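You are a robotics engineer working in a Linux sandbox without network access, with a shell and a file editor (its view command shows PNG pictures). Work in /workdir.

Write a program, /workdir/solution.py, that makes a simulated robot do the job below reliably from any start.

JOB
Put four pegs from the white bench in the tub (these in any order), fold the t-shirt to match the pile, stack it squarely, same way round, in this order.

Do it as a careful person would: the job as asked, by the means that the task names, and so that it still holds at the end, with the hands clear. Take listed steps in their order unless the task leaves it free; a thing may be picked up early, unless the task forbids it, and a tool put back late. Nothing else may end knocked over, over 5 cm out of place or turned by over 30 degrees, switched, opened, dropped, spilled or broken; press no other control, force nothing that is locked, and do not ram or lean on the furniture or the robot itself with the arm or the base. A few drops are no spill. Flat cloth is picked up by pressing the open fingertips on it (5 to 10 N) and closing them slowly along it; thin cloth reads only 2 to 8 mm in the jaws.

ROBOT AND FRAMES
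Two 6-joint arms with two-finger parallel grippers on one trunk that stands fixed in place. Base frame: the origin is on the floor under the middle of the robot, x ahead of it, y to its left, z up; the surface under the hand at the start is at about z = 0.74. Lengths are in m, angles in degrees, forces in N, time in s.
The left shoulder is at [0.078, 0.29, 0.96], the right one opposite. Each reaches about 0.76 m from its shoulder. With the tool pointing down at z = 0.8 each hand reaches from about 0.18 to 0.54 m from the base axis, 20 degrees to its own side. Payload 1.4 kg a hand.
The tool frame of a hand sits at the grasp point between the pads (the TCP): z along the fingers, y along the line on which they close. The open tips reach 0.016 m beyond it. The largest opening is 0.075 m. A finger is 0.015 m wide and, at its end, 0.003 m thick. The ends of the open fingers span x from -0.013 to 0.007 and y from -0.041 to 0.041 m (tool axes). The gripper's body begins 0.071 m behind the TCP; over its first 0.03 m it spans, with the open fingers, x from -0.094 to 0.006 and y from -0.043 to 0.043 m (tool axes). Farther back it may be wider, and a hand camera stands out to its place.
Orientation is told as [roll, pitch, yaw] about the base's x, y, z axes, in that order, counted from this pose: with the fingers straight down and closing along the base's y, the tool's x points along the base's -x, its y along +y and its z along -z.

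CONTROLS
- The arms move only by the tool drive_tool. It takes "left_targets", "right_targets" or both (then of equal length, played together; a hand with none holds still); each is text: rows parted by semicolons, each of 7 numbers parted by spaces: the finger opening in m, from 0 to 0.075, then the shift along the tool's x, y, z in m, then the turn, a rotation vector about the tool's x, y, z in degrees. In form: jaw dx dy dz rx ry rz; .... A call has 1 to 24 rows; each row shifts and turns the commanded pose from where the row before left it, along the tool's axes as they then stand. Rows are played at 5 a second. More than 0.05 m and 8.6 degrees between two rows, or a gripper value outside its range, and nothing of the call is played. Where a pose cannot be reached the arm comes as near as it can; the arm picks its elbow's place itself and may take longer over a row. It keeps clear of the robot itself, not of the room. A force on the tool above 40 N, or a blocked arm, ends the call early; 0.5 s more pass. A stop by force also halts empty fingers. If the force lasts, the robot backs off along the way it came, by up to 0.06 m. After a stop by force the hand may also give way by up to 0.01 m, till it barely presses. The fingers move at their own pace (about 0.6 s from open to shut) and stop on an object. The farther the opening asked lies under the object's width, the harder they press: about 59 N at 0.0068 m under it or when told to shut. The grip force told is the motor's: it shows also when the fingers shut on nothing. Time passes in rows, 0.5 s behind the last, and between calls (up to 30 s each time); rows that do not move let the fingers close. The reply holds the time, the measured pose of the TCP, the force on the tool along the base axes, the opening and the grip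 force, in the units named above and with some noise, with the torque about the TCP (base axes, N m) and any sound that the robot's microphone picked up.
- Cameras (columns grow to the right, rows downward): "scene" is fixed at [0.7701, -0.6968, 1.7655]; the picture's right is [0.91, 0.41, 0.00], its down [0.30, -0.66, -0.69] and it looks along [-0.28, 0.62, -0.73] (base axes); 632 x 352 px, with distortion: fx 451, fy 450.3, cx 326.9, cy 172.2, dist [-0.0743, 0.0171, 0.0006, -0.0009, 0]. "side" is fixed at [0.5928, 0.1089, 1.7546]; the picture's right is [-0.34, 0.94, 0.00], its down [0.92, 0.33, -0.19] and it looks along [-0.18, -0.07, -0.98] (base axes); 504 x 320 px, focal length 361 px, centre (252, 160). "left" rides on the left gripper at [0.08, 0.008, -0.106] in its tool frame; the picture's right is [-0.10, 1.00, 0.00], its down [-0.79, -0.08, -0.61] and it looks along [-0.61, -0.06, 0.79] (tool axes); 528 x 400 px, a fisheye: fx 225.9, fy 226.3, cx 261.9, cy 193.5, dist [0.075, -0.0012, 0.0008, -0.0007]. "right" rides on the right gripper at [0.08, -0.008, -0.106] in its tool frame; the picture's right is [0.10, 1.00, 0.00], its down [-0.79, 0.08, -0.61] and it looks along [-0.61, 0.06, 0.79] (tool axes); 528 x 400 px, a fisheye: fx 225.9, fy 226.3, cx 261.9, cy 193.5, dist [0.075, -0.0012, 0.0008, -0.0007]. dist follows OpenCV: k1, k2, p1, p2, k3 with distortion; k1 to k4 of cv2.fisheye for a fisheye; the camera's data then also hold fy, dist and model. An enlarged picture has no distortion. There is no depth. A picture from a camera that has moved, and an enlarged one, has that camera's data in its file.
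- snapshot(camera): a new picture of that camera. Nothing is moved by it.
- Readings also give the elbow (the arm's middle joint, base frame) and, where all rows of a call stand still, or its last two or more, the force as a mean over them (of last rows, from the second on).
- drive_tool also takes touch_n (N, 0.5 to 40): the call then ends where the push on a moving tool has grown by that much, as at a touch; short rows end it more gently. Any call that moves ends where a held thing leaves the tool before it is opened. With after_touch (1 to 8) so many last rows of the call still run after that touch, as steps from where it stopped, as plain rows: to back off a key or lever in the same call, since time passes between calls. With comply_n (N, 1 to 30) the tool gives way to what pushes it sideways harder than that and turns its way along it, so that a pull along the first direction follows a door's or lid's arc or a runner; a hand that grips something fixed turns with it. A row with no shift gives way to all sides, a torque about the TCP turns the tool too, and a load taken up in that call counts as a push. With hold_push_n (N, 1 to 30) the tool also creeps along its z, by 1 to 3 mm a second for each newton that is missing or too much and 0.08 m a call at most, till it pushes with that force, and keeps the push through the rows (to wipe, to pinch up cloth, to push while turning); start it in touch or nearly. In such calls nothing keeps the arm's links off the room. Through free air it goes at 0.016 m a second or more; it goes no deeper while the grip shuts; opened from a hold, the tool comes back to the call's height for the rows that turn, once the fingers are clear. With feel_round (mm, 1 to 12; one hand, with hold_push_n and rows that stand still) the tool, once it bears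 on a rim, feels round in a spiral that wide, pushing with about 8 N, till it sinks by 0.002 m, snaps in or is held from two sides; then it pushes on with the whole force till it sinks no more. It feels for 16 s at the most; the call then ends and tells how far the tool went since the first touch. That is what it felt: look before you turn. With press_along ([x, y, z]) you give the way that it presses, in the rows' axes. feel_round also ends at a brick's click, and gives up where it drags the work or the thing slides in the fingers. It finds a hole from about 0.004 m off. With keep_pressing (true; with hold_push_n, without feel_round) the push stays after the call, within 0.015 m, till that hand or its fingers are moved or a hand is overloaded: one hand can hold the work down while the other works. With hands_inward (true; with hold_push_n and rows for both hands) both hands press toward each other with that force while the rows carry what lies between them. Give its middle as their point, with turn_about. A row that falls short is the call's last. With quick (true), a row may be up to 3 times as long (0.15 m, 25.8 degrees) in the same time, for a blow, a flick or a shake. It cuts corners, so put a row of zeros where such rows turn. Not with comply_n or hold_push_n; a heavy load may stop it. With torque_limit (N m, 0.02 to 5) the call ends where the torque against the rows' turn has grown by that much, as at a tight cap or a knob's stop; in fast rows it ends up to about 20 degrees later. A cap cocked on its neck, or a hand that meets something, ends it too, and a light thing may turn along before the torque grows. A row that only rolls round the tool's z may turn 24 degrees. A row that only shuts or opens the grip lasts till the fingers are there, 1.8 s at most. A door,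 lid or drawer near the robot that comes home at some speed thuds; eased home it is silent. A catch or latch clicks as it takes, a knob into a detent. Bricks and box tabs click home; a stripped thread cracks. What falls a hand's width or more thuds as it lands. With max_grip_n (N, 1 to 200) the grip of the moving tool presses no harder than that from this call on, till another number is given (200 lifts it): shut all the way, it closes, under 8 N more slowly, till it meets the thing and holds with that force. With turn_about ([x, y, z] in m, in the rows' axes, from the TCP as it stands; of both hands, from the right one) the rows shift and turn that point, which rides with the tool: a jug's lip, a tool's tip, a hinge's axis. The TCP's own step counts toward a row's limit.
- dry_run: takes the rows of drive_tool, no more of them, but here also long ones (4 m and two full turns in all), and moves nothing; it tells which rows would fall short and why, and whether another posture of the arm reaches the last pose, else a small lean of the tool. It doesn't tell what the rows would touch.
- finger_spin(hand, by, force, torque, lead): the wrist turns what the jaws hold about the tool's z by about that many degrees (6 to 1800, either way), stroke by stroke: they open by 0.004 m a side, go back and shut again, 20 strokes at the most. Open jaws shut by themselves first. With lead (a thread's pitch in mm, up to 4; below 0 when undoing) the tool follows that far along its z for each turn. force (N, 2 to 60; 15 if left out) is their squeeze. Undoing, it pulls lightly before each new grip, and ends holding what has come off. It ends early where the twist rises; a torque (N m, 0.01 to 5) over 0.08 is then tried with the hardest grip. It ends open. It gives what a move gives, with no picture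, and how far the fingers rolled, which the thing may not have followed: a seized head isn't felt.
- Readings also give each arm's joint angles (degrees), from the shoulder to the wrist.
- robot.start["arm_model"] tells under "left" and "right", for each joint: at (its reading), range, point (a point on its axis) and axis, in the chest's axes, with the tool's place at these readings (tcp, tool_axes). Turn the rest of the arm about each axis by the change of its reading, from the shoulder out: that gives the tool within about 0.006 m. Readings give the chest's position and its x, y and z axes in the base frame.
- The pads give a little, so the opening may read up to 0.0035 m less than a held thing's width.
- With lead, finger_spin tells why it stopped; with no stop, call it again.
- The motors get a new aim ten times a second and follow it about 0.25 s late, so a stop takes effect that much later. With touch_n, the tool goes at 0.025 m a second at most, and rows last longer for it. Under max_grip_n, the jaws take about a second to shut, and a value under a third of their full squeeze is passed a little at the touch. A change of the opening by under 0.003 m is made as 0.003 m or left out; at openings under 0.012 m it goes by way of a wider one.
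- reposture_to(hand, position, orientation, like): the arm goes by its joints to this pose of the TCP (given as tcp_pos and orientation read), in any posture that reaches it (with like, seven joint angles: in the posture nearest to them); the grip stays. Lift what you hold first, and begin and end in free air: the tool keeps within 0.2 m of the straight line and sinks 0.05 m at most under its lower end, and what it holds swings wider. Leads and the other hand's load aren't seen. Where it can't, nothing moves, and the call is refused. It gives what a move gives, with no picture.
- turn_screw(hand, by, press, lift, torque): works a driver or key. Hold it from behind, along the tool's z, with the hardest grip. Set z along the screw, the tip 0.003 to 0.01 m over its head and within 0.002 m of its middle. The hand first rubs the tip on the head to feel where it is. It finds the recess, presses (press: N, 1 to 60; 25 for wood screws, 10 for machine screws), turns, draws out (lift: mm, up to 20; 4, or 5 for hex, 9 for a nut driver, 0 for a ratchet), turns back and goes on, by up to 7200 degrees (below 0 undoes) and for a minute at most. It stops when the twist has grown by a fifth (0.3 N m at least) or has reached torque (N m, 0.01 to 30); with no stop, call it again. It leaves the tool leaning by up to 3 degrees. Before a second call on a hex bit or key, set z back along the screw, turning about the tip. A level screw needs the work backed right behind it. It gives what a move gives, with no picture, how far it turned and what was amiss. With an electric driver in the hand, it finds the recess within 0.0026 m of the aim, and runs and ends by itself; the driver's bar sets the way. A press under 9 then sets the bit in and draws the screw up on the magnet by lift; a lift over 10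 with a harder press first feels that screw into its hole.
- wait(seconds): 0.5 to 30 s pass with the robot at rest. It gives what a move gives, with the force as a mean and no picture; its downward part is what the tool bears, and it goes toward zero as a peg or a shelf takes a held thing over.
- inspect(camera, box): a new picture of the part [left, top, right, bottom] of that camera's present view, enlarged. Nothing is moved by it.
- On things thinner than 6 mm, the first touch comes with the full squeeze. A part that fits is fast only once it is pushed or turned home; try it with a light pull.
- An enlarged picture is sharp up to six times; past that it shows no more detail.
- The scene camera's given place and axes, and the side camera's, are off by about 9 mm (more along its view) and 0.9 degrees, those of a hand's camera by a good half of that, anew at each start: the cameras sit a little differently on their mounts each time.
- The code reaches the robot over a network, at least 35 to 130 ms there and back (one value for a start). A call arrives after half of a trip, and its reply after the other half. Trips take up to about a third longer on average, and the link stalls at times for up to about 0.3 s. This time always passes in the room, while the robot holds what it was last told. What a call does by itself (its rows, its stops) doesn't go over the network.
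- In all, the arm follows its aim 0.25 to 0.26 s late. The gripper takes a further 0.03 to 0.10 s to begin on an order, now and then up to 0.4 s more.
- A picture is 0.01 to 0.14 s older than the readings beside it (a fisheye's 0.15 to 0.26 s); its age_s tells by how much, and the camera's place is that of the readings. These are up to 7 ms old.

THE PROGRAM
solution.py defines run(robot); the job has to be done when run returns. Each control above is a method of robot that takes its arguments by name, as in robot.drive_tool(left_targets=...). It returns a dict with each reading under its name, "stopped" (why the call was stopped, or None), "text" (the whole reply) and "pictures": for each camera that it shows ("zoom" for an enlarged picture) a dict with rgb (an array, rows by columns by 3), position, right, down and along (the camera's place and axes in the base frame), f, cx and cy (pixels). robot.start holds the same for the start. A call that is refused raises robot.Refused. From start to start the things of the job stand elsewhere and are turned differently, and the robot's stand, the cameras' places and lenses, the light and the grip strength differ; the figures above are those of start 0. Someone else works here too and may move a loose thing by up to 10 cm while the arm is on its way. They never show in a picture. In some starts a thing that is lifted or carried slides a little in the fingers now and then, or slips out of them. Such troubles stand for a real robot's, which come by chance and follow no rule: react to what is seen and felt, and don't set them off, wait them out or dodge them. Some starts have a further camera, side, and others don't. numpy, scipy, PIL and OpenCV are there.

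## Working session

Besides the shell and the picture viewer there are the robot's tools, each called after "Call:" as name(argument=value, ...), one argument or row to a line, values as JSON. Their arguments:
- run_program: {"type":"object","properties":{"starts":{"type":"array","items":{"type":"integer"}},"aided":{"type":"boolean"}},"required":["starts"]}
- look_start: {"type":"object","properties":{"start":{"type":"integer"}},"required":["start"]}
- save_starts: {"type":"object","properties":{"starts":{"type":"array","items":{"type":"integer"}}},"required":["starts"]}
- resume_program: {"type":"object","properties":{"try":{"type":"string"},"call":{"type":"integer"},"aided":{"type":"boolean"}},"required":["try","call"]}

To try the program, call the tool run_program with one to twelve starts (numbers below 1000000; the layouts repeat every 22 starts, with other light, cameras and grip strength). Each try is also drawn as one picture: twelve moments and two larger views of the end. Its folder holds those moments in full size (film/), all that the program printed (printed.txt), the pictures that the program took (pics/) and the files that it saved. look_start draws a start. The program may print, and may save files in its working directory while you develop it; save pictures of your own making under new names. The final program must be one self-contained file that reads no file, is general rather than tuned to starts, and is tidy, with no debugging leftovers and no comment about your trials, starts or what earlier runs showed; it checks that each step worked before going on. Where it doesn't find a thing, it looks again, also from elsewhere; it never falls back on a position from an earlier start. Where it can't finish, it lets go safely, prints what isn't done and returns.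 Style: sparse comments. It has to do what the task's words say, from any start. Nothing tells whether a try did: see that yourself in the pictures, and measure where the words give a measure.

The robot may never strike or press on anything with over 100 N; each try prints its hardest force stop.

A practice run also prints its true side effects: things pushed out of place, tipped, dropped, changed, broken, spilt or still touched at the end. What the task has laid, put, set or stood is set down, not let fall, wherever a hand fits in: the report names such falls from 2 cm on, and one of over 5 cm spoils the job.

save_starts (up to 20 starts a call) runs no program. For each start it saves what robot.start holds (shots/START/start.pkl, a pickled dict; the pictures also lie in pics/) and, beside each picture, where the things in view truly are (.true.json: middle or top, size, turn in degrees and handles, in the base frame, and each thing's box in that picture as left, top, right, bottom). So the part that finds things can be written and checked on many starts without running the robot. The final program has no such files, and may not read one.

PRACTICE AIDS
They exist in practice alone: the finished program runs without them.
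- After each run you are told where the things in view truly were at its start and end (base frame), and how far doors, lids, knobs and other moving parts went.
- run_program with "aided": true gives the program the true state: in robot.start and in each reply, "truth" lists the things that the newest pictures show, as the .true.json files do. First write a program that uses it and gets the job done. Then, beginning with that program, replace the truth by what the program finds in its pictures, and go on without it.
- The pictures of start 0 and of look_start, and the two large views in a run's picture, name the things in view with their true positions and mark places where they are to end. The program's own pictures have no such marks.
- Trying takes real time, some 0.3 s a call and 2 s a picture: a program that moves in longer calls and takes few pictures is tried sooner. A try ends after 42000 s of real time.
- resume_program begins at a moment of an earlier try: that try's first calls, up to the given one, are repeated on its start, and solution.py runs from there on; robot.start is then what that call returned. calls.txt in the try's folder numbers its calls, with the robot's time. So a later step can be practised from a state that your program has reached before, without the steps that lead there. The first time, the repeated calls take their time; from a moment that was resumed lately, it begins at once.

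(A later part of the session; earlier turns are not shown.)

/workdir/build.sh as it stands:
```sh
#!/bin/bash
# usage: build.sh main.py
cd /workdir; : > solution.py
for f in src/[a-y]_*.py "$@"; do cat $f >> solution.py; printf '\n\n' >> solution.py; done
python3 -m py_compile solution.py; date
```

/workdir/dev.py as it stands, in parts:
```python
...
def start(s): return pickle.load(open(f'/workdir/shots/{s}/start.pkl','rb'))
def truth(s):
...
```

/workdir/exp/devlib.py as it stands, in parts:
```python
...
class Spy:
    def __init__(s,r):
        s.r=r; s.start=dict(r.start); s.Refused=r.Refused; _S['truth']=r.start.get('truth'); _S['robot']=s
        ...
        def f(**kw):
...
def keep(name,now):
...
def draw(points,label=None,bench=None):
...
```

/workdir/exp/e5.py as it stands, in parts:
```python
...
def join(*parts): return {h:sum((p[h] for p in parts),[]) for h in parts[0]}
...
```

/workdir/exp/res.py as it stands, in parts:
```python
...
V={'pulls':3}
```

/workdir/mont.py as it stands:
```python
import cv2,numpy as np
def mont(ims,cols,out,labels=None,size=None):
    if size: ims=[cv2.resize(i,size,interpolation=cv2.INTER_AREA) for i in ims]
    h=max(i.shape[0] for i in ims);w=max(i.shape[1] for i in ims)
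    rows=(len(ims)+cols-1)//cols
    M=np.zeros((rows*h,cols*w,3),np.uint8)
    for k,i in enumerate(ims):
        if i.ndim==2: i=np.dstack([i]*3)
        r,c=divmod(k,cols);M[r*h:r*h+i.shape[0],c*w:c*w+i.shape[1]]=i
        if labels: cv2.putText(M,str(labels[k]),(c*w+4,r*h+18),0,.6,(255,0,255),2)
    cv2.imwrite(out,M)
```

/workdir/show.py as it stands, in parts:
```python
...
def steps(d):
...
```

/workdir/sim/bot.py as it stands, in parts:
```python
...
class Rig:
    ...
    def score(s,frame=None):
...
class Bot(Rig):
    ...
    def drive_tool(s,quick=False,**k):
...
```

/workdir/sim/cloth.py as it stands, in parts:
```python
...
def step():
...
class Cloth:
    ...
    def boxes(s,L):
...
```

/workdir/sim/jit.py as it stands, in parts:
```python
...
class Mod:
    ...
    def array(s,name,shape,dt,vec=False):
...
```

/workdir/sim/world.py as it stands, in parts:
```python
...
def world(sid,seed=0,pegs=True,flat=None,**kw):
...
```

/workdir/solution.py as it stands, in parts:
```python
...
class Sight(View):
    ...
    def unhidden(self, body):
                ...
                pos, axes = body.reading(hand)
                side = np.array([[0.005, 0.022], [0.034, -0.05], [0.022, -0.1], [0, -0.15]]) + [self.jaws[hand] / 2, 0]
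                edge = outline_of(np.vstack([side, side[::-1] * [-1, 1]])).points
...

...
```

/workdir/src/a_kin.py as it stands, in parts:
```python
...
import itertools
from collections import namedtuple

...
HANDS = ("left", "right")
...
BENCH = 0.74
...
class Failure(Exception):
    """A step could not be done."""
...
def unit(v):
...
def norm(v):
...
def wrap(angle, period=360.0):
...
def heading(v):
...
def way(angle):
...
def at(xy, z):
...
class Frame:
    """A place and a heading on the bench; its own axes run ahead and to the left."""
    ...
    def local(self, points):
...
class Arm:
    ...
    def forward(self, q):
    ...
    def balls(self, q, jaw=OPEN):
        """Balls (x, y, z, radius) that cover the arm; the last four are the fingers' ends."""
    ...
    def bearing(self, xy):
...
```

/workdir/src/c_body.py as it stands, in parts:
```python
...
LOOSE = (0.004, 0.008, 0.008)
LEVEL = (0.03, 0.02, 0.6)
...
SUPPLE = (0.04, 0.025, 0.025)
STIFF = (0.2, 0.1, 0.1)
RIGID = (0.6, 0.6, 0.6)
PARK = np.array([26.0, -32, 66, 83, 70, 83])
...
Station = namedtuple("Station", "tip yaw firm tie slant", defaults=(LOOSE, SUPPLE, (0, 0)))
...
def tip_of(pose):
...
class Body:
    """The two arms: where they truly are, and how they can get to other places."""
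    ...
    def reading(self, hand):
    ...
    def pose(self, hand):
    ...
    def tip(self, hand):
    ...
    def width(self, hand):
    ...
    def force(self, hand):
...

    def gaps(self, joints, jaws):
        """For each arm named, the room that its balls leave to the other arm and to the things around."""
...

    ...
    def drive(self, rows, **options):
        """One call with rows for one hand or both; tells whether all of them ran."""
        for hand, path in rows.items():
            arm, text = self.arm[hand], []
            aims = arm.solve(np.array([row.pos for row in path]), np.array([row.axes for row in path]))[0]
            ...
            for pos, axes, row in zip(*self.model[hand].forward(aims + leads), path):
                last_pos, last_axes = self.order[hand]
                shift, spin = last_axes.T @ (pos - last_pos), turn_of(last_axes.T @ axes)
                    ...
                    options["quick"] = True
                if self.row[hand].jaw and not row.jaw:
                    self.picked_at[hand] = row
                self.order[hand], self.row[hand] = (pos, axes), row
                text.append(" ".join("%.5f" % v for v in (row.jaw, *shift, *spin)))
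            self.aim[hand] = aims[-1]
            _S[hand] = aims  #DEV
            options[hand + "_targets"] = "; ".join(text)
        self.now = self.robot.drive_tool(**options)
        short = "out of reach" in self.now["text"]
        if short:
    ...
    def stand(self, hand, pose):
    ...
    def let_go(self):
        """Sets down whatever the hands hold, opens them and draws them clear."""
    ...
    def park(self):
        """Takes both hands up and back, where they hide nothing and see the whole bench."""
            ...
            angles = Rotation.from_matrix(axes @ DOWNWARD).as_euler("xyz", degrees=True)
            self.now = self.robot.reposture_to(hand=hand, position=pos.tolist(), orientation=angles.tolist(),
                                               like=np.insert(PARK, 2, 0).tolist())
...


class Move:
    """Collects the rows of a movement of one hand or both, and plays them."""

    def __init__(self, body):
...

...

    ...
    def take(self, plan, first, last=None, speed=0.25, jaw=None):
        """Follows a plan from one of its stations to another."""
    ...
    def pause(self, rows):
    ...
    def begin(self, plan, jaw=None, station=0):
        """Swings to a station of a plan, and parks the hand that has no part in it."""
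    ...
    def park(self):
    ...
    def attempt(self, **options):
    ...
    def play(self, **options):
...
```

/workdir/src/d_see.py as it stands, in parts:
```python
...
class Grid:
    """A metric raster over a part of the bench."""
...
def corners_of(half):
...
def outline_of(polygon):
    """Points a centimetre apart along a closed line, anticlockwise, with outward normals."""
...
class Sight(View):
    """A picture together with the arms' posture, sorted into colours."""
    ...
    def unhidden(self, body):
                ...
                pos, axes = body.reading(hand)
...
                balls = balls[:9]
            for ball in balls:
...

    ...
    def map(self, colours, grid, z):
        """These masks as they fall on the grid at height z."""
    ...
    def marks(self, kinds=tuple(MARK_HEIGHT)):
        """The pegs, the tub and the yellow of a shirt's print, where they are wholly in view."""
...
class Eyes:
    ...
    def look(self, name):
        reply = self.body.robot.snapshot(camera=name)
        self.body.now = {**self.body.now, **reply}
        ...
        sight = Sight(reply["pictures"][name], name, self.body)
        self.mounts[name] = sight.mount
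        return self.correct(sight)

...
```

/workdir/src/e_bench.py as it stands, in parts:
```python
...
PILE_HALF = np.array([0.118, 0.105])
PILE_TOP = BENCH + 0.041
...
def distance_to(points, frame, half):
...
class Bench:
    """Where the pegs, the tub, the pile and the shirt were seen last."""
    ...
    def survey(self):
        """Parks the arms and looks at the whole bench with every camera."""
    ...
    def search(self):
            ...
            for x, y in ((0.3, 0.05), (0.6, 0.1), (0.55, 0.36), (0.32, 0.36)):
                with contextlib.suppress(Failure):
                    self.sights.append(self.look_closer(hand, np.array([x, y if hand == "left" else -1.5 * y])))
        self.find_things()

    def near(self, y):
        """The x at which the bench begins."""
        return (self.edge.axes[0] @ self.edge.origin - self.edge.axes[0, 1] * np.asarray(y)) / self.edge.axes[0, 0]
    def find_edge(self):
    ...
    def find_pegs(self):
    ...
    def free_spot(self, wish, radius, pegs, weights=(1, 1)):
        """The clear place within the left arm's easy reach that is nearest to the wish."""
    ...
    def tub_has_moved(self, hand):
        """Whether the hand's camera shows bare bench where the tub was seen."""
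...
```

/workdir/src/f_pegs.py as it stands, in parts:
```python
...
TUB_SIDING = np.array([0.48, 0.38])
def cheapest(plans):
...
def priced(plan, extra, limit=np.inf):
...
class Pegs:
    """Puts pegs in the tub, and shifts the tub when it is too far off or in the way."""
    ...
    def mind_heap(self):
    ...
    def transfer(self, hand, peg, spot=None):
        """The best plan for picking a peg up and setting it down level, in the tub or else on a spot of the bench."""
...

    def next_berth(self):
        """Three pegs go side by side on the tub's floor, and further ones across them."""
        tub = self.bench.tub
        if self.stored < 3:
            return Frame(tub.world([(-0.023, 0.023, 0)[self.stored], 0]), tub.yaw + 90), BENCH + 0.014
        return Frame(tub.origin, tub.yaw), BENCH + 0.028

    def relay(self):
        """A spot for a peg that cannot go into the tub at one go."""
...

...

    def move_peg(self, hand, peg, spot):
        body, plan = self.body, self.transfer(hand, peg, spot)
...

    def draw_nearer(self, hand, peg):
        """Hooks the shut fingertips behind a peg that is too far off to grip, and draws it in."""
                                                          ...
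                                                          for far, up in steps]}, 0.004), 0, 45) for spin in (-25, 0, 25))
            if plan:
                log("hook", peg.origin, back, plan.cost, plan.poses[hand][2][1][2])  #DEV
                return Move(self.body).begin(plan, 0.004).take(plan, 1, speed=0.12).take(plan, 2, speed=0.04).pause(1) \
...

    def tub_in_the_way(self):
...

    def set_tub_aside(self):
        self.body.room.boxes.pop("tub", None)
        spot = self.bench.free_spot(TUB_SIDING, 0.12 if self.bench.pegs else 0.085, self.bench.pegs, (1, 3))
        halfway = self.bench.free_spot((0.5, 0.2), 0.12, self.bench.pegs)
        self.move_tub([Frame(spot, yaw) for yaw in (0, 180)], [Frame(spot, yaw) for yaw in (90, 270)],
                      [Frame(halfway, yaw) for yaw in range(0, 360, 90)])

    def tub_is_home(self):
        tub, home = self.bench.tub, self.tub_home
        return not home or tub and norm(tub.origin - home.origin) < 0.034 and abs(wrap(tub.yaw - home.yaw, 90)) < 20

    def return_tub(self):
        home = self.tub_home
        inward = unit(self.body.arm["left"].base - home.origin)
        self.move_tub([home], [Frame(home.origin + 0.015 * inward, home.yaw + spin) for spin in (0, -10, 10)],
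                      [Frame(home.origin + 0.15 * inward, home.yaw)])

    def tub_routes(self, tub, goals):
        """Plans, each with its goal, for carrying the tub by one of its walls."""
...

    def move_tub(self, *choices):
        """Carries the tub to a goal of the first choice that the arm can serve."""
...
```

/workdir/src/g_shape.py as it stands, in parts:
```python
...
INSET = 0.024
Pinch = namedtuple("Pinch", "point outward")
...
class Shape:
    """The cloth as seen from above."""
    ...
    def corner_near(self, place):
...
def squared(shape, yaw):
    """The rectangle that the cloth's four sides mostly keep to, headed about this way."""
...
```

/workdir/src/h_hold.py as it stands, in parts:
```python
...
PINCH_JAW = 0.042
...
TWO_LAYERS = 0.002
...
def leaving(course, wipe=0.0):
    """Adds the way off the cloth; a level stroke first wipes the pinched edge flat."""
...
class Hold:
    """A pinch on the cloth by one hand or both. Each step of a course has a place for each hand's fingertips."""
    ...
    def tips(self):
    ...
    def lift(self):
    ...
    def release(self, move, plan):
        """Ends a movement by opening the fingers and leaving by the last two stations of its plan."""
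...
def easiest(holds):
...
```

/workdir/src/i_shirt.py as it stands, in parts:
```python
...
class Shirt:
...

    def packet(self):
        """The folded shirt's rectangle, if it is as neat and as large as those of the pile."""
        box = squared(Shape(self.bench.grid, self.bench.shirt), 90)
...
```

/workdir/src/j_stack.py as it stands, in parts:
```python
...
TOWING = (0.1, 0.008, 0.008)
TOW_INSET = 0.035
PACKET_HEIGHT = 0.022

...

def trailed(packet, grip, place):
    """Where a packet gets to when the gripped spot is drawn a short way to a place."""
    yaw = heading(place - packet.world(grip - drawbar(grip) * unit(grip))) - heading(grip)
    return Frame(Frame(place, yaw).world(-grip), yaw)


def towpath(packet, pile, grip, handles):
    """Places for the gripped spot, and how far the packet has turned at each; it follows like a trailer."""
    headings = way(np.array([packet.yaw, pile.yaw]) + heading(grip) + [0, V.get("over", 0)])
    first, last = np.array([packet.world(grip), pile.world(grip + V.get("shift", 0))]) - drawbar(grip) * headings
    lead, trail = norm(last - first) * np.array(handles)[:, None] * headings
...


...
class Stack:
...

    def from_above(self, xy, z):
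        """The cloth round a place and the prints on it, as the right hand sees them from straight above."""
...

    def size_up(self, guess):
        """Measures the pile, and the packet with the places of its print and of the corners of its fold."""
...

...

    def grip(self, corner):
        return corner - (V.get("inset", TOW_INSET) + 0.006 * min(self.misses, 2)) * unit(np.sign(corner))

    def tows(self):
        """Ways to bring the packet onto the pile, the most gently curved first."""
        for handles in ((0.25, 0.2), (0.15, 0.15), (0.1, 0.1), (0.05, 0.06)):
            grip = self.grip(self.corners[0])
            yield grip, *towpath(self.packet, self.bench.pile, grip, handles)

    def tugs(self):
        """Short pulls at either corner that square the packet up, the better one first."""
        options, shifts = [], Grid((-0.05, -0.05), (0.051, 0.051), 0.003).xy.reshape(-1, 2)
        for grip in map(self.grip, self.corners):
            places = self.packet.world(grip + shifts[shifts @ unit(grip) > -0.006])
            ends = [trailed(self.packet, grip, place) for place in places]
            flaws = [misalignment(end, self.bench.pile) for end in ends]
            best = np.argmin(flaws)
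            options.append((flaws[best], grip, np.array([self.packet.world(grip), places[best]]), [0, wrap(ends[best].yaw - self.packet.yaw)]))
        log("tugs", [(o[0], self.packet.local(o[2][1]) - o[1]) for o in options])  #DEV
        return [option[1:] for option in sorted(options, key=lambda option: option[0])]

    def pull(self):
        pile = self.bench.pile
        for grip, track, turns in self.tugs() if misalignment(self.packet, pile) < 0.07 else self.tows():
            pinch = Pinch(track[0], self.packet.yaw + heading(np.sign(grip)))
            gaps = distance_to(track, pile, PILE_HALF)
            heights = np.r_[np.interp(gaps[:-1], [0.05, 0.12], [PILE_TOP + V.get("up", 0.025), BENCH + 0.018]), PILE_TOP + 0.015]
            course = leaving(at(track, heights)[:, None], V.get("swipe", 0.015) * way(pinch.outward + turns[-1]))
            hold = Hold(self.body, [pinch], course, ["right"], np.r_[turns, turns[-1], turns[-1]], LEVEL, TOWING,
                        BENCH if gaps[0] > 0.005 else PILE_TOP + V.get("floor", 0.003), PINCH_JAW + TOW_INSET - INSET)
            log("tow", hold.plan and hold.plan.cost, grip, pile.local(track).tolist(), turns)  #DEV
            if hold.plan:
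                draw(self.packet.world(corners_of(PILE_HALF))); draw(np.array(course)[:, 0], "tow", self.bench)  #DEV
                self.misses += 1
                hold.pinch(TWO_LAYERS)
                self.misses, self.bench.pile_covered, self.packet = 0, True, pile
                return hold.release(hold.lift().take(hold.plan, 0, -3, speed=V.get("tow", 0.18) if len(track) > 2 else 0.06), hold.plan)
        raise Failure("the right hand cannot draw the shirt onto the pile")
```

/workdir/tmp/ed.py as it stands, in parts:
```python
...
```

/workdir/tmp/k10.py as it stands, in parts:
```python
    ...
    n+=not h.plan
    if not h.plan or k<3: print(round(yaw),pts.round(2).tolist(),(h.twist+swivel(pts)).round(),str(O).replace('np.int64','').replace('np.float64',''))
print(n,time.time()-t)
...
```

```bash
cd /workdir
cd tmp; cat > e30.py <<'E'
from ed import *
cut('d_see','''                side = np.array([[0.005, 0.022]''','''                balls = balls[:9]''','''                finger = np.array([[-0.004, 0.022], [0.005, 0.022], [0.034, -0.05], [0.022, -0.1], [-0.004, -0.15]])
                finger = finger + [self.jaws[hand] / 2, 0]
                for part in (finger, finger * [-1, 1], np.vstack([finger[2:], finger[:1:-1] * [-1, 1]])):
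                    shapes.append(pos + 0.006 * axes[:, 0] + outline_of(part).points @ axes[:, 1:].T)
''')
E
python3 e30.py; cd ..; cat > tmp/p4.py <<'E'
exec(open('dev.py').read())
def log(*a):pass
_S={}
class R:pass
for s in range(22):
    r=R();r.start=start(s);b=Body(r);B=Bench(b);P=Pegs(B)
    T=truth(s)
    if s==0: print(T[:3])
    for h in HANDS:b.stand(h,b.model[h].forward(PARK))
    pg=[Frame(t['centre'],t['yaw']) for t in T if 'peg' in t['name'] and 'tub' not in t['name']]
    out=[]
    for p in pg:
        c=[(P.transfer(h,p,np.array([.45,.12])) or [99])[0] for h in HANDS]
        out.append('(%.2f %.2f %d) %.0f'%(*p.origin,p.yaw,min(c)))
    print(s,out,[np.round(t['centre'][:2],2) for t in T if 'tub' in t['name']])
E
export OPENBLAS_NUM_THREADS=1; python3 - < tmp/p4.py
```

```text
[{'name': 'peg', 'centre': [0.587, 0.206, 0.748], 'size': [0.078, 0.018, 0.016], 'yaw': 98.0, 'tilt': 0, 'foot_top_z': [0.74, 0.756]}, {'name': 'peg tub', 'top': [0.368, 0.313, 0.744], 'size': [0.124, 0.104], 'yaw': 165.0}, {'name': 'peg', 'centre': [0.347, -0.192, 0.748], 'size': [0.078, 0.018, 0.016], 'yaw': -151.0, 'tilt': 0, 'foot_top_z': [0.74, 0.756]}]Traceback (most recent call last):
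  File "<stdin>", line 15, in <module>
KeyError: 'centre'
```

```bash
cd /workdir; sed -i "s/np.round(t\['centre'\]\[:2\],2)/(np.round(t['top'][:2],2),t['yaw'])/; /if s==0/d" tmp/p4.py; export OPENBLAS_NUM_THREADS=1; python3 - < tmp/p4.py
```

```text
Traceback (most recent call last):
  File "<stdin>", line 14, in <module>
KeyError: 'top'
```

```bash
cd /workdir; sed -i "s/if 'tub' in t\['name'\]\])/if 'tub' in t['name'] and 'top' in t])/" tmp/p4.py; export OPENBLAS_NUM_THREADS=1; python3 - < tmp/p4.py
```

```text
0 ['(0.59 0.21 98) 0', '(0.35 -0.19 -151) 1', '(0.73 0.04 -71) 25', '(0.48 0.07 -86) 0'] [(array([0.37, 0.31]), 165.0)]
1 ['(0.45 0.21 50) 0', '(0.69 0.34 27) 2', '(0.29 0.46 148) 7', '(0.53 0.36 136) 0'] [(array([0.56, 0.06]), -46.0)]
2 ['(0.54 0.02 152) 0', '(0.42 0.20 70) 0', '(0.36 0.33 -177) 0', '(0.55 0.14 -103) 0'] [(array([0.73, 0.21]), 121.0)]
3 ['(0.56 0.08 129) 0', '(0.48 0.08 -40) 0', '(0.38 0.13 63) 0', '(0.68 0.33 -180) 1'] [(array([ 0.77, -0.11]), 17.0)]
4 ['(0.68 -0.05 -120) 5', '(0.67 0.29 -97) 9', '(0.50 0.28 172) 0', '(0.33 0.33 85) 0'] [(array([0.33, 0.19]), -70.0)]
5 ['(0.22 0.29 170) 8', '(0.49 0.02 175) 0', '(0.63 0.07 -61) 2', '(0.71 -0.14 -122) 6'] [(array([0.35, 0.18]), 111.0)]
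6 ['(0.34 0.49 -94) 99', '(0.73 0.14 -51) 12', '(0.40 0.33 -45) 0', '(0.52 0.10 93) 0'] [(array([0.56, 0.43]), -36.0)]
7 ['(0.22 0.11 -68) 2', '(0.22 -0.15 90) 1', '(0.30 0.16 115) 0', '(0.30 -0.00 -146) 0'] [(array([0.67, 0.19]), -60.0)]
8 ['(0.56 -0.03 112) 1', '(0.48 0.32 109) 0', '(0.33 0.36 61) 0', '(0.46 0.12 -149) 0'] [(array([0.65, 0.15]), 43.0)]
9 ['(0.32 0.03 -26) 0', '(0.40 0.21 -154) 0', '(0.45 0.13 -151) 0', '(0.58 0.19 -78) 0'] [(array([ 0.69, -0.06]), -85.0)]
10 ['(0.48 0.22 11) 0', '(0.57 0.18 -109) 0', '(0.48 0.03 -48) 0', '(0.68 0.16 150) 2'] [(array([0.41, 0.35]), -150.0)]
11 ['(0.24 0.30 150) 2', '(0.38 0.01 139) 0', '(0.56 0.01 5) 1', '(0.37 0.09 -137) 0'] [(array([0.68, 0.22]), 113.0)]
12 ['(0.45 0.42 14) 4', '(0.37 -0.01 -106) 0', '(0.52 0.05 26) 0', '(0.46 0.27 150) 0'] [(array([0.67, 0.4 ]), -63.0)]
13 ['(0.22 -0.09 -52) 1', '(0.43 0.08 -149) 0', '(0.18 0.21 81) 21', '(0.69 0.37 64) 5'] [(array([0.48, 0.26]), 16.0)]
14 ['(0.45 0.07 168) 0', '(0.39 0.32 37) 0', '(0.73 0.39 105) 99', '(0.26 0.26 12) 1'] [(array([ 0.64, -0.01]), 59.0)]
15 ['(0.56 0.29 170) 0', '(0.36 0.05 40) 0', '(0.55 0.07 102) 1', '(0.46 0.34 171) 0'] [(array([0.76, 0.07]), -17.0)]
16 ['(0.35 0.43 -25) 2', '(0.73 0.29 153) 4', '(0.55 0.06 107) 1', '(0.36 0.17 -164) 0'] [(array([0.57, 0.37]), -135.0)]
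17 ['(0.55 0.37 87) 0', '(0.34 0.20 -42) 0', '(0.35 -0.05 -7) 0', '(0.35 0.12 28) 0'] [(array([0.75, 0.18]), -152.0)]
18 ['(0.23 -0.06 -178) 1', '(0.77 0.26 48) 21', '(0.36 -0.02 -85) 0', '(0.23 0.31 168) 6'] [(array([0.69, 0.12]), 4.0)]
19 ['(0.61 0.08 -13) 1', '(0.41 0.05 100) 0', '(0.35 0.38 -35) 0', '(0.46 0.39 56) 1'] [(array([0.72, 0.2 ]), -143.0)]
20 ['(0.29 -0.04 -14) 0', '(0.54 0.35 126) 0', '(0.66 0.17 -14) 1', '(0.34 0.29 -132) 0'] [(array([0.73, 0.01]), -92.0)]
21 ['(0.56 0.31 -175) 0', '(0.26 0.50 94) 99', '(0.48 0.23 136) 0', '(0.46 0.54 41) 99'] [(array([0.77, 0.45]), -123.0)]
```

```bash
cd /workdir/tmp; cat > e31.py <<'E'
from ed import *
# ---- body
sub('c_body','''    def gaps(self, joints, jaws):''','''    def call(self, control, **arguments):
        try:
            self.now = {**self.now, **getattr(self.robot, control)(**arguments)}
        except self.robot.Refused as refusal:
            raise Failure("the robot refused a call (%s)" % refusal) from refusal

    def gaps(self, joints, jaws):''')
sub('c_body','''        for hand, path in rows.items():
            arm, text''','''        order, last, aim = dict(self.order), dict(self.row), dict(self.aim)
        for hand, path in rows.items():
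            arm, text''')
sub('c_body','last_pos, last_axes = self.order[hand]','last_pos, last_axes = order[hand]')
sub('c_body','if self.row[hand].jaw and not row.jaw:','if last[hand].jaw and not row.jaw:')
sub('c_body','self.order[hand], self.row[hand] = (pos, axes), row','order[hand], last[hand] = (pos, axes), row')
sub('c_body','self.aim[hand] = aims[-1]','aim[hand] = aims[-1]')
sub('c_body','''        self.now = self.robot.drive_tool(**options)
''','''        self.call("drive_tool", **options)
        self.order, self.row, self.aim = order, last, aim
''')
cut('c_body','''            self.now = self.robot.reposture_to''','''

class Move''','''            with contextlib.suppress(Failure):
                self.call("reposture_to", hand=hand, position=pos.tolist(), orientation=angles.tolist(),
                          like=np.insert(PARK, 2, 0).tolist())
                self.stand(hand, self.reading(hand) if self.now["stopped"] else (pos, axes))
                self.unsure.remove(hand)
''')
cut('d_see','''        reply = self.body.robot.snapshot''','''        self.mounts[name]''','''        self.body.call("snapshot", camera=name)
        keep(name, self.body.now)  #DEV
        sight = Sight(self.body.now["pictures"][name], name, self.body)
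''')
# ---- pegs
cut('f_pegs','''    def next_berth''','''    def relay''','''    def next_berth(self):
        """The pegs lie along the tub, two on its floor and the further ones on these."""
        tub, upper = self.bench.tub, self.stored > 1
        return Frame(tub.origin + 0.015 * (-1) ** self.stored * way(wrap(tub.yaw - 20, 180) + 110), tub.yaw), \\
            BENCH + (0.027 if upper else 0.014)

''')
cut('f_pegs','''    def move_peg''','''    def draw_nearer''','''    def sight_peg(self, hand, peg):
        """The peg as the hand above it sees it; a sighting off its known place has to be confirmed."""
        bench, last = self.bench, peg
        for _ in range(3):
            seen = [mark.frame for mark in bench.eyes.look(hand).marks(["peg"])]
            seen = [f for f in seen if norm(f.origin - peg.origin) < 0.12 and norm(f.origin - bench.tub.origin) > 0.06
                    and all(norm(f.origin - other.origin) > 0.02 for other in bench.pegs if other is not peg)]
            log("peg", hand, peg.origin, [f.origin - peg.origin for f in seen])  #DEV
            before, last = last, min(seen, key=lambda f: norm(f.origin - peg.origin), default=peg)
            if norm(last.origin - before.origin) < 0.008:
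                break
            self.body.call("wait", seconds=0.5)
        return last

    def move_peg(self, hand, peg, spot):
        body, plan = self.body, self.transfer(hand, peg, spot)
        Move(body).begin(plan, 0.045).pause(4).play(max_grip_n=200)
        peg = self.sight_peg(hand, peg)
        spot = spot if self.transfer(hand, peg, spot) else self.relay()
        plan = self.transfer(hand, peg, spot)
        if not plan:
            return self.draw_nearer(hand, peg)
        Move(body).begin(plan).take(plan, 1, speed=0.17).take(plan, 2, speed=0.05).pause(2).grip([hand], 0, 4).play()
        log("gripped", plan.cost, body.tip(hand), body.width(hand), body.force(hand))  #DEV
        if not 0.008 < body.width(hand) < 0.03:
            raise Failure("the fingers missed the peg")
        Move(body).take(plan, 0).begin(plan, station=3).pause(3).play()
        if spot is None and self.bench.tub_has_moved(hand):
            self.bench.survey()
            if not (self.bench.tub and (plan := self.transfer(hand, peg))):
                raise Failure("the tub has moved out of reach")
            Move(body).begin(plan, station=3).pause(2).play()
        lowered = Move(body).take(plan, 4, speed=0.15).take(plan, 5, speed=0.06).attempt()
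        log("lowered", body.tip(hand), body.tip(hand) - tip_of(plan.poses[hand][5]), body.width(hand), body.force(hand))  #DEV
        if not lowered or body.width(hand) < 0.006 or body.pose(hand)[0][2] > plan.poses[hand][5][0][2] + 0.013:
            Move(body).take(plan, 4, speed=0.12).take(plan, 3).play()
            raise Failure("the peg did not get down to its place")
        Move(body).grip([hand], body.width(hand) + 0.012).pause(2).take(plan, 4, speed=0.12).take(plan, 3).play()
        self.stored += spot is None

''')
cut('f_pegs','''    def set_tub_aside''','''    def tub_is_home''','''    def set_tub_aside(self):
        self.mind_heap()
        self.body.room.boxes.pop("tub", None)
        spot = self.bench.free_spot(TUB_SIDING, 0.12 if self.bench.pegs else 0.085, self.bench.pegs, (1, 3))
        halfway = self.bench.free_spot((0.5, 0.2), 0.12, self.bench.pegs)
        yaws = [yaw for yaw in range(0, 360, 90) if abs(wrap(yaw - (self.tub_home or self.bench.tub).yaw)) < 92]
        self.move_tub([Frame(spot, yaw) for yaw in yaws if yaw % 180 == 0], [Frame(spot, yaw) for yaw in yaws if yaw % 180],
                      [Frame(halfway, yaw) for yaw in yaws])

''')
cut('f_pegs','''    def return_tub''','''    def tub_routes''','''    def return_tub(self):
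        home = self.tub_home
        inward, turned = unit(self.body.arm["left"].base - home.origin), wrap(self.tub_yaw - home.yaw)
        self.move_tub([home], [Frame(home.origin + 0.015 * inward, home.yaw + spin) for spin in (0, -10, 10)],
                      *([Frame(home.origin + 0.15 * inward, home.yaw + spin)] for spin in (0, turned / 2)))

''')
# ---- stack
cut('j_stack','''def trailed''','''def towpath''','''def trailed(packet, grip, place):
    """Where a packet gets to when the gripped spot is drawn straight to a place."""
    pull = place - packet.world(grip)
    askew = np.tan(np.radians(packet.yaw + heading(grip) - heading(pull)) / 2) * np.exp(-norm(pull) / drawbar(grip))
    yaw = heading(pull) + 2 * np.degrees(np.arctan(askew)) - heading(grip)
    return Frame(Frame(place, yaw).world(-grip), yaw)


''')
sub('j_stack','[0, V.get("over", 0)]','[0, TOW_LAG]')
sub('j_stack','pile.world(grip + V.get("shift", 0))','pile.world(grip + TOW_STRETCH * unit(grip))')
sub('j_stack','''PACKET_HEIGHT =''','''TOW_STRETCH = 0.012
TOW_LAG = 4.5
PACKET_HEIGHT =''')
cut('j_stack','''    def __init__''','''    def from_above''','''    def __init__(self, shirt):
        self.shirt, self.bench, self.body = shirt, shirt.bench, shirt.body
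        self.packet = self.emblem = self.corners = None
        self.misses = self.pulls = self.refolds = 0
        self.done = False

    def work(self):
        """Looks at the packet and draws it on, until it lies squarely on the pile."""
        if not self.pulls and not self.size_up():
            return self.start_over()
        if self.pulls:
            overhang = self.locate()
            off = misalignment(self.packet, self.bench.pile)
            self.done = max(off, overhang - 0.006) < min(0.011 + 0.002 * (self.pulls + self.misses), 0.022)
            if self.done:
                return None
            if self.pulls + self.misses > 7 or overhang > off + 0.025:
                return self.take_off()
        return self.pull()

    def start_over(self):
        log("start over")  #DEV
        self.shirt.stage, self.bench.pile_covered = "loose", False
        self.misses, self.pulls, self.refolds = 0, 0, self.refolds + 1

''')
cut('j_stack','''    def size_up''','''    def grip''','''    def size_up(self):
        """Measures the pile and the packet; tells whether the packet is neat, face up and of the pile's size."""
        bench = self.bench
        box = squared(self.from_above(bench.pile.origin, PILE_TOP)[0], bench.pile.yaw)
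        log("pile", bench.pile.origin, bench.pile.yaw, box.frame.origin, box.frame.yaw, box.half)  #DEV
        if abs(box.half - PILE_HALF).max() < 0.015:
            bench.pile = box.frame
        guess = squared(Shape(bench.grid, bench.shirt), 90).frame
        shape, prints = self.from_above(guess.origin, BENCH + PACKET_HEIGHT)
        box = squared(shape, guess.yaw)
        prints = [Frame(box.frame.local(mark.origin), mark.yaw - box.frame.yaw) for mark in prints]
        self.emblem = next((mark for mark in prints if (abs(mark.origin - [-0.06, 0]) < 0.055).all()), None)
        self.packet = box.frame
        self.corners = [box.frame.local(shape.corner_near(corner)) for corner in box.frame.world(corners_of(box.half)[[2, 1]])]
        log("packet", box.frame.origin, box.frame.yaw, box.half, box.excess, box.fill, [(m.origin, wrap(m.yaw - 90, 180)) for m in prints], self.corners)  #DEV
        draw(box.frame.world(corners_of(box.half)), "packet", self.bench)  #DEV
        flaws = [*abs(box.half - PILE_HALF) / 0.0125, box.excess / 0.018, (1 - box.fill) / 0.07]
        return bool(self.emblem) and max(flaws) < V.get("lax", 1) + 0.2 * self.refolds

    def locate(self):
        """Finds the packet by its print, near where it should be; tells how far any cloth overhangs the pile."""
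        pile = self.bench.pile
        floor = np.interp(norm(self.packet.origin - pile.origin), [0.1, 0.22], [PILE_TOP, BENCH])
        shape, prints = self.from_above(pile.origin if floor == PILE_TOP else self.packet.origin, floor + PACKET_HEIGHT)
        mark = min(prints, key=lambda mark: norm(self.packet.local(mark.origin) - self.emblem.origin), default=None)
        if mark:
            yaw = self.packet.yaw + wrap(mark.yaw - self.emblem.yaw - self.packet.yaw, 180)
            self.packet = Frame(Frame(mark.origin, yaw).world(-self.emblem.origin), yaw)
        log("lies", len(prints), pile.local(self.packet.origin), wrap(self.packet.yaw - pile.yaw), misalignment(self.packet, pile), pile.local(shape.points).min(0), pile.local(shape.points).max(0))  #DEV
        draw(self.packet.world(corners_of(PILE_HALF)), "lies", self.bench)  #DEV
        return (abs(pile.local(shape.points)) - PILE_HALF).max() if mark else np.inf

''')
cut('j_stack','''    def grip''',None,'''    def grip(self, corner):
        return corner - (TOW_INSET + 0.006 * min(self.misses, 2)) * unit(np.sign(corner))

    def floor(self, place):
        return BENCH if distance_to(place, self.bench.pile, PILE_HALF) > 0.005 else PILE_TOP + 0.003

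    def tows(self):
        """Ways to bring the packet onto the pile from afar, the most gently curved first."""
        grip = self.grip(self.corners[0])
        if norm(self.packet.origin - self.bench.pile.origin) > 0.11:
            for handles in ((0.25, 0.2), (0.15, 0.15), (0.1, 0.1), (0.05, 0.06)):
                yield grip, *towpath(self.packet, self.bench.pile, grip, handles)

    def tugs(self):
        """Straight pulls at either corner that square the packet up, the better one first."""
        pile, packet, options = self.bench.pile, self.packet, []
        for grip in map(self.grip, self.corners):
            places = pile.world(grip + Grid((-0.03, -0.03), (0.031, 0.031), 0.003).xy.reshape(-1, 2))
            ends = [(trailed(packet, grip, place), place) for place in places if (packet.local(place) - grip) @ unit(grip) > -0.006]
            end, place = min(ends, key=lambda end: misalignment(end[0], pile), default=(packet, None))
            if misalignment(end, pile) < misalignment(packet, pile) - 0.003:
                options.append((misalignment(end, pile), grip, np.linspace(packet.world(grip), place, 3),
                                np.linspace(0, wrap(end.yaw - packet.yaw), 3)))
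        log("tugs", [(o[0], o[1], self.packet.local(o[2][-1]) - o[1]) for o in options])  #DEV
        return [option[1:] for option in sorted(options, key=lambda option: option[0])]

    def pull(self):
        pile = self.bench.pile
        self.misses += 1
        for grip, track, turns in [*self.tows(), *self.tugs()]:
            pinch = Pinch(track[0], self.packet.yaw + heading(np.sign(grip)))
            heights = np.interp(distance_to(track[:-1], pile, PILE_HALF), [0.05, 0.12], [PILE_TOP + 0.025, BENCH + 0.018])
            course = leaving(at(track, np.r_[heights, PILE_TOP + 0.015])[:, None], 0.015 * way(pinch.outward + turns[-1]))
            hold = Hold(self.body, [pinch], course, ["right"], np.r_[turns, turns[-1], turns[-1]], LEVEL, TOWING,
                        self.floor(track[0]), PINCH_JAW + TOW_INSET - INSET)
            log("tow", hold.plan and hold.plan.cost, grip, pile.local(track[[0, -1]]).tolist(), turns[-1])  #DEV
            if hold.plan:
                draw(self.packet.world(corners_of(PILE_HALF))); draw(np.array(course)[:, 0], "tow", self.bench)  #DEV
                hold.pinch(TWO_LAYERS)
                self.misses, self.pulls, self.bench.pile_covered = 0, self.pulls + 1, True
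                arrived = hold.lift().take(hold.plan, 0, -3, speed=0.18 if len(track) > 3 else 0.06).attempt()
                reached = np.argmin(norm(track - hold.tips()[0, :2]))
                yaw = self.packet.yaw + turns[reached]
                self.packet = Frame(Frame(track[reached], yaw).world(-grip), yaw)
                if not arrived:
                    raise Failure("the pull at the folded shirt was cut short")
                return hold.release(Move(self.body), hold.plan)
        raise Failure("the right hand cannot draw the shirt squarely onto the pile")

    def take_off(self):
        """Lifts a shirt that has come undone off the pile, to be folded again."""
        grip = self.packet.world(self.grip(self.corners[1]) * (0.8 - 0.3 * (self.misses % 3)))
        self.misses += 1
        course = leaving([at([grip], BENCH + 0.3), at([(0.45, -0.05)], BENCH + 0.25), at([(0.42, 0.1)], BENCH + 0.03)])
        hold = easiest(Hold(self.body, [Pinch(grip, self.body.arm["right"].bearing(grip) + 90)], course, ["right"],
                            floor=self.floor(grip), jaw=0.06) for _ in range(1))
        draw([grip], "take off", self.bench)  #DEV
        hold.pinch()
        self.start_over()
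        hold.release(hold.lift().take(hold.plan, 0, -3, speed=0.25), hold.plan)
''')
sub('j_stack','''        hold = easiest(Hold(self.body, [Pinch(grip, self.body.arm["right"].bearing(grip) + 90)], course, ["right"],
                            floor=self.floor(grip), jaw=0.06) for _ in range(1))''','''        hold = easiest(Hold(self.body, [Pinch(grip, self.body.arm["right"].bearing(grip) + spin)], course, ["right"],
                            floor=self.floor(grip), jaw=0.06) for spin in (70, 90, 110))''')
cut('i_shirt','''
    def packet(self)''',None,'')
open('/workdir/src/k_job.py','w').write('''# ---------------------------------------------------------------- the job

PEGS = 4


class Job:
    """Chooses each step by what the last look at the bench shows, so that a step that failed is made up for."""

    def __init__(self, robot):
        self.body = Body(robot)
        self.bench = Bench(self.body)
        self.pegs, self.shirt = Pegs(self.bench), Shirt(self.bench)
        self.stack = Stack(self.shirt)
        self.tries, self.trouble = Counter(), "it did not come out right"

    def work(self):
        """The steps that are due, in their order, each with how often it may be taken."""
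        bench, pegs, shirt = self.bench, self.pegs, self.shirt
        if not bench.eyes.errors:
            yield bench.get_bearings, 2
        if not (bench.tub and bench.pile) or bench.shirt is None and not bench.pile_covered:
            yield bench.search, 4
        if bench.tub and (pegs.stored < PEGS or not self.tries[shirt.work]):
            if bench.find_pegs():
                yield pegs.store_one, 18
            elif pegs.stored < PEGS:
                yield bench.search, 1
        if bench.pile and (bench.shirt is not None or bench.pile_covered) and not self.stack.done:
            if bench.tub and pegs.tub_in_the_way():
                yield pegs.set_tub_aside, 5
            if not in_time(self): return  #DEV
            yield (self.stack.work, 24) if shirt.stage == "packet" else (shirt.work, 48)

    def tidying(self):
        if not self.pegs.tub_is_home():
            yield (self.pegs.return_tub, 6) if self.bench.tub else (self.bench.search, 5)

    def carry_out(self, steps):
        while step := next((step for step, limit in steps() if self.tries[step] < limit), None):
            self.tries[step] += 1
            log("STEP", step.__qualname__, self.shirt.stage)  #DEV
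            try:
                step()
            except Exception as trouble:
                log("FAIL", trouble if isinstance(trouble, Failure) else traceback.format_exc())  #DEV
                self.trouble = trouble
                with contextlib.suppress(Failure):
                    self.body.let_go()
            if step != self.bench.search:
                self.bench.survey()

    def undone(self):
        if self.bench.pegs or self.pegs.stored < PEGS:
            yield "only %d pegs are known to be in the tub" % min(self.pegs.stored, PEGS - len(self.bench.pegs))
        if self.shirt.stage != "packet":
            yield "the t-shirt is not folded"
        if not self.stack.done:
            yield "the t-shirt does not lie squarely on the pile"
        if not self.pegs.tub_is_home():
            yield "the tub is not back in its place"


def run(robot):
    robot = Spy(robot)  #DEV
    job = Job(robot)
    prepare(job)  #DEV
    job.carry_out(job.work)
    job.carry_out(job.tidying)
    job.body.park()
    undone = "; ".join(job.undone())
    finish(job, undone)  #DEV
    print("Not done: %s. Last trouble: %s." % (undone, job.trouble) if undone else "The job is done.")
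''')
sub('a_kin','from collections import namedtuple','from collections import Counter, namedtuple')
open('/workdir/exp/main.py','w').write('''def in_time(job):
    return job.tries[job.shirt.work]<V.get('steps',99) and time.time()-_T0<V.get('limit',9e9)+{'loose':0,'one side':400,'strip':800,'packet':2200}[job.shirt.stage] or 0
def prepare(job):
    B=job.bench;_S['eyes']=B.eyes
    if 'BOT' in globals():
        V.clear();V.update(getattr(BOT,'V',{}))
        if not BOT.pegs: B.survey();B.find_edge();B.eyes.errors={0:0};job.pegs.stored=4
    log('variant',V)
def finish(job,undone):
    if job.bench.pile: draw(job.bench.pile.world(corners_of(PILE_HALF)),'end',job.bench)
    log('END',undone,job.tries[job.shirt.work],BOT.score() if 'BOT' in globals() else '')
''')
E
python3 e31.py; cd ..; echo "V=dict(steps=0)" > exp/v.py; ./build.sh exp/devlib.py exp/main.py exp/v.py; cat sim/go.py; grep -n "mind_heap\|\"shirt\"" src/*.py
```

```text
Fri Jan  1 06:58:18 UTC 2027
# usage: go.py sid[:seed] ... [key=value]; runs solution.py on the stand-in, logs in tmp/w/<sid>_<seed>/
import shutil,time,traceback
from world import *
KW={a.split('=')[0]:eval(a.split('=',1)[1]) for a in sys.argv[1:] if '=' in a};SRC=open('/workdir/solution.py').read()
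def one(a):
    sid,seed=(list(map(int,a.split(':')))+[0])[:2];d=f'/workdir/tmp/w/{sid}_{seed}';shutil.rmtree(d,ignore_errors=True);os.makedirs(d);os.chdir(d)
    kw=dict(KW);VV=kw.pop('V',[{}]);VV=dict(VV[seed%len(VV)]);kw.update(VV.pop('kw',{}));b=world(sid,seed,**kw);b.V=VV;b.depth=VV.get('depth');G={'BOT':b};exec(compile(SRC,'/workdir/solution.py','exec'),G);t0=Frame(b.tub.origin,b.tub.yaw);p0=b.pile.origin.copy();t=time.time()
    try: G['run'](b)
    except Exception: return a+' '+traceback.format_exc()[-700:]
    F=[l.split('FAIL')[1].strip()[:40] for l in open('log.txt') if 'FAIL' in l]
    return f"{a} t={b.t:.0f}/{time.time()-t:.0f} pegs {sum((abs(b.tub.local(f.origin))<.05).all() for f in b.pegs)} tub {norm(b.tub.origin-t0.origin):.3f} {wrap(b.tub.yaw-t0.yaw):.0f} pile {norm(b.pile.origin-p0):.3f} {b.issues[:3]} {len(F)} {sorted(set(F))}"
if __name__=='__main__':
    from multiprocessing import Pool
    cv2.setNumThreads(0)
    for o in Pool(2).imap(one,[a for a in sys.argv[1:] if '=' not in a]): print(o,flush=True)
src/e_bench.py:99:        for name in ("tub", "pile", "shirt"):
src/f_pegs.py:23:    def mind_heap(self):
src/f_pegs.py:26:            self.body.room.boxes["shirt"] = box, np.maximum(size / 2 - 0.035, 0.01), BENCH, BENCH + 0.065
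src/f_pegs.py:60:        self.mind_heap()
src/f_pegs.py:131:        self.mind_heap()
```

```bash
cd /workdir/tmp; cat > e32.py <<'E'
from ed import *
cut('k_job','''    def carry_out''','''    def undone''','''    def attempt(self, step):
        try:
            step()
        except Exception as trouble:
            log("FAIL", trouble if isinstance(trouble, Failure) else traceback.format_exc())  #DEV
            self.trouble = trouble
            with contextlib.suppress(Failure):
                self.body.let_go()

    def carry_out(self, steps):
        while step := next((step for step, limit in steps() if self.tries[step] < limit), None):
            self.tries[step] += 1
            log("STEP", step.__qualname__, self.shirt.stage); checkpoint(self)  #DEV
            self.attempt(step)
            if step != self.bench.search:
                self.attempt(self.bench.survey)

''')
open('/workdir/exp/main.py','a').write('''def checkpoint(job):
    B=job.bench
    if B.pile and 'BOT' not in globals(): pickle.dump((_S['model'],B.eyes.errors,[job.body.arm[h].bias for h in HANDS],B.edge.origin,B.edge.yaw,B.pile.origin,B.pile.yaw),open('state.pkl','wb'))
''')
E
python3 e32.py; cd ..; ./build.sh exp/devlib.py exp/main.py exp/v.py; export OPENBLAS_NUM_THREADS=1; grep -n "def wait\|def reposture\|Refused" sim/bot.py | head; cd sim; timeout 500 python3 go.py 21 13 "V=[dict(steps=0)]"; tail -5 ../tmp/w/21_0/log.txt | cut -c1-200
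```

```text
111:    class Refused(Exception): pass
131:                if norm(r[1:4])>.05*m or norm(r[4:])>8.6*m: raise s.Refused(f'row too long {h} {i} {r}')
154:    def reposture_to(s,hand,position,orientation,like=None): s.raw[hand]=(np.array(position),Rotation.from_euler('xyz',orientation,degrees=True).as_matrix()@DOWNWARD);s.move({hand:s.raw[hand]},1);return s.reply()
155:    def wait(s,seconds): s.move({},seconds);return s.reply()
21 t=156/17 pegs 4 tub 0.005 -3 pile 0.000 [] 0 []
Not done: the t-shirt is not folded; the t-shirt does not lie squarely on the pile. Last trouble: it did not come out right.
Not done: only 3 pegs are known to be in the tub; the t-shirt is not folded; the t-shirt does not lie squarely on the pile. Last trouble: a peg is out of reach.
13 t=169/32 pegs 3 tub 0.002 0 pile 0.000 [] 13 ['a peg is out of reach']
[117 140s 16] tub plan 13.1621 [0.768 0.449] 57.7243 [ 0.806 -0.02  -0.592]
[119 143s 16] tub moved? 0.0
[120 146s 16] tub gripped [0.391 0.431 0.769] 0.0027 [ 1.088  0.647 -0.158]
[127 156s 17] seen [['tub', array([0.766, 0.445]), 54], ['pile', array([ 0.482, -0.559]), 12]] 0.6856
[127 156s 17] END the t-shirt is not folded; the t-shirt does not lie squarely on the pile 0 {'edges': [0.028, 0.659, -0.056, -0.646], 'size': [0.222, 0.215], 'yaw': 38, 'fill': 0.0, 'neck': [0.058, 0
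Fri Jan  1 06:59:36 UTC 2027
```

```bash
cd /workdir; grep "pegs" tmp/w/13_0/log.txt | tail -1; grep bias tmp/w/13_0/log.txt; cat > tmp/p5.py <<'E'
exec(open('dev.py').read())
def log(*a):pass
_S={}
class R:pass
r=R();r.start=start(13);b=Body(r);B=Bench(b);P=Pegs(B)
rng=np.random.default_rng(0)
for trial in range(4):
  for h in HANDS: b.arm[h].bias=rng.normal(0,[.8,1.3,1.6,2.1,1.2,2.1])*(trial>0);b.stand(h,b.model[h].forward(PARK))
  for h in HANDS:
    for name,x,z,jaw,yaws,firm in(('grip',.177,.004,.045,[81],(.14,.02,.17)),('grip',.177,.008,.032,[81],(.14,.02,.17)),('hook',.152,.002,.004,[90,45,135,0],LOOSE)):
      for y in (.21,.185):
        p=cheapest(b.plan({h:[Station([x+.04,y,BENCH+.07],yw),Station([x+.01,y,BENCH+.03],yw,LOOSE,STIFF),Station([x,y,BENCH+z],yw,firm,RIGID)]},jaw) for yw in yaws)
        print(trial,h,name,jaw,y,p and(round(p.cost,1),p.poses[h][2][1][:,2].round(2),p.poses[h][2][1][:,1].round(2)))
E
export OPENBLAS_NUM_THREADS=1; python3 - < tmp/p5.py | sed 's/np.float64//;s/array//g' | grep -v None
```

```text
[187 169s 32] END only 3 pegs are known to be in the tub; the t-shirt is not folded; the t-shirt does not lie squarely on the pile 0 {'edges': [0.012, 0.411, -0.037, -0.391], 'size': [0.217, 0.234], 'yaw': -1, 'fill': 0.4, 'neck': [0.037, 0.476], 'up': False, 'z': [0.741, 0.818]}
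[34 38s 5] bias [array([-0.487,  0.039,  0.615, -0.58 ,  0.133, -0.106]), array([ 0.234, -0.009,  0.29 , -0.203,  0.085, -0.143])]
0 left grip 0.045 0.21 ((9.4), ([-0.33, -0.43, -0.84]), ([-0.91,  0.39,  0.16]))
0 left grip 0.045 0.185 ((9.4), ([-0.33, -0.43, -0.84]), ([-0.91,  0.39,  0.16]))
0 left hook 0.004 0.21 ((0.2), ([-0.56,  0.13, -0.82]), ([ 0.82,  0.23, -0.52]))
0 left hook 0.004 0.185 ((0.2), ([-0.56,  0.13, -0.82]), ([ 0.82,  0.24, -0.53]))
0 right hook 0.004 0.21 ((0.4), ([-0.54,  0.43, -0.73]), ([-0.82, -0.06,  0.57]))
0 right hook 0.004 0.185 ((0.4), ([-0.54,  0.31, -0.78]), ([-0.82,  0.02,  0.57]))
1 left grip 0.045 0.21 ((9.4), ([-0.33, -0.43, -0.84]), ([-0.91,  0.39,  0.16]))
1 left grip 0.045 0.185 ((9.4), ([-0.33, -0.43, -0.84]), ([-0.91,  0.39,  0.16]))
1 left hook 0.004 0.21 ((0.2), ([-0.56,  0.12, -0.82]), ([ 0.82,  0.23, -0.53]))
1 left hook 0.004 0.185 ((0.2), ([-0.56,  0.13, -0.82]), ([ 0.82,  0.24, -0.53]))
1 right hook 0.004 0.21 ((0.4), ([-0.54,  0.43, -0.73]), ([-0.82, -0.06,  0.57]))
1 right hook 0.004 0.185 ((0.4), ([-0.58,  0.37, -0.72]), ([-0.79, -0.02,  0.62]))
2 left grip 0.045 0.21 ((9.4), ([-0.33, -0.43, -0.84]), ([-0.91,  0.39,  0.16]))
2 left grip 0.045 0.185 ((9.4), ([-0.33, -0.43, -0.84]), ([-0.91,  0.39,  0.16]))
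2 left hook 0.004 0.21 ((0.2), ([-0.56,  0.12, -0.82]), ([ 0.82,  0.23, -0.53]))
2 left hook 0.004 0.185 ((0.2), ([-0.56,  0.12, -0.82]), ([ 0.82,  0.24, -0.53]))
2 right hook 0.004 0.21 ((0.4), ([-0.54,  0.43, -0.73]), ([-0.82, -0.06,  0.57]))
2 right hook 0.004 0.185 ((0.4), ([-0.54,  0.31, -0.79]), ([-0.82,  0.01,  0.57]))
3 left grip 0.045 0.21 ((9.4), ([-0.33, -0.43, -0.84]), ([-0.91,  0.39,  0.16]))
3 left grip 0.045 0.185 ((9.4), ([-0.33, -0.43, -0.84]), ([-0.91,  0.39,  0.16]))
3 left hook 0.004 0.21 ((0.2), ([-0.56,  0.13, -0.82]), ([ 0.82,  0.24, -0.52]))
3 left hook 0.004 0.185 ((0.2), ([-0.56,  0.13, -0.82]), ([ 0.82,  0.24, -0.52]))
3 right hook 0.004 0.21 ((0.4), ([-0.54,  0.43, -0.73]), ([-0.82, -0.06,  0.57]))
3 right hook 0.004 0.185 ((0.4), ([-0.57,  0.38, -0.73]), ([-0.79, -0.  ,  0.61]))
```

```bash
cd /workdir/tmp; cat > e33.py <<'E'
from ed import *
cut('f_pegs','''    def draw_nearer''','''            if plan:
                log("hook"''','''    def hook(self, hand, peg):
        """Sets the shut fingertips behind a peg that is too far off or too near the trunk to grip, and draws it away."""
        arm = self.body.arm[hand]
        far_off = norm(peg.origin - arm.base) > 0.45
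        out, firm, spins = (arm.bearing(peg.origin), SUPPLE, (-25, 0, 25)) if far_off else (180, LOOSE, (-90, 90))
        along, across = peg.axes * np.where(peg.axes @ way(out) < 0, -1, 1)[:, None]
        pull = -unit(across + 1.5 * way(out))
        steps = ((0.03, 0.07), (0.003, 0.03), (0, 0.001), (0.085, 0.001), (0.075, 0.08))
        for back, beyond in ((0.004, 0.028), (0.014, 0.024), (0.024, 0.022), (0.03, 0.016)):
            spot = peg.origin - back * along + beyond * across
            paths = ([Station(at(spot + far * pull, BENCH + up), out + spin, firm, STIFF) for far, up in steps] for spin in spins)
            plan = cheapest(priced(self.body.plan({hand: path}, 0.004), 0, 45) for path in paths)
''')
sub('f_pegs','draw_nearer','hook',2)
E
python3 e33.py; cd ..; ./build.sh exp/devlib.py exp/main.py exp/v.py; export OPENBLAS_NUM_THREADS=1; cd sim; timeout 500 python3 go.py 14 13 "V=[dict(steps=0)]" | grep -v "^Not"; (nohup python3 go.py 5:0 11:1 1:2 9:3 pegs=False "V=[dict(steps=14,lax=2)]" > ../tmp/si.txt 2>&1 &)
```

```text
14 t=184/24 pegs 4 tub 0.003 -0 pile 0.000 [] 0 []
13 t=178/23 pegs 4 tub 0.002 0 pile 0.000 [] 0 []
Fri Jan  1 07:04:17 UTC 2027
```

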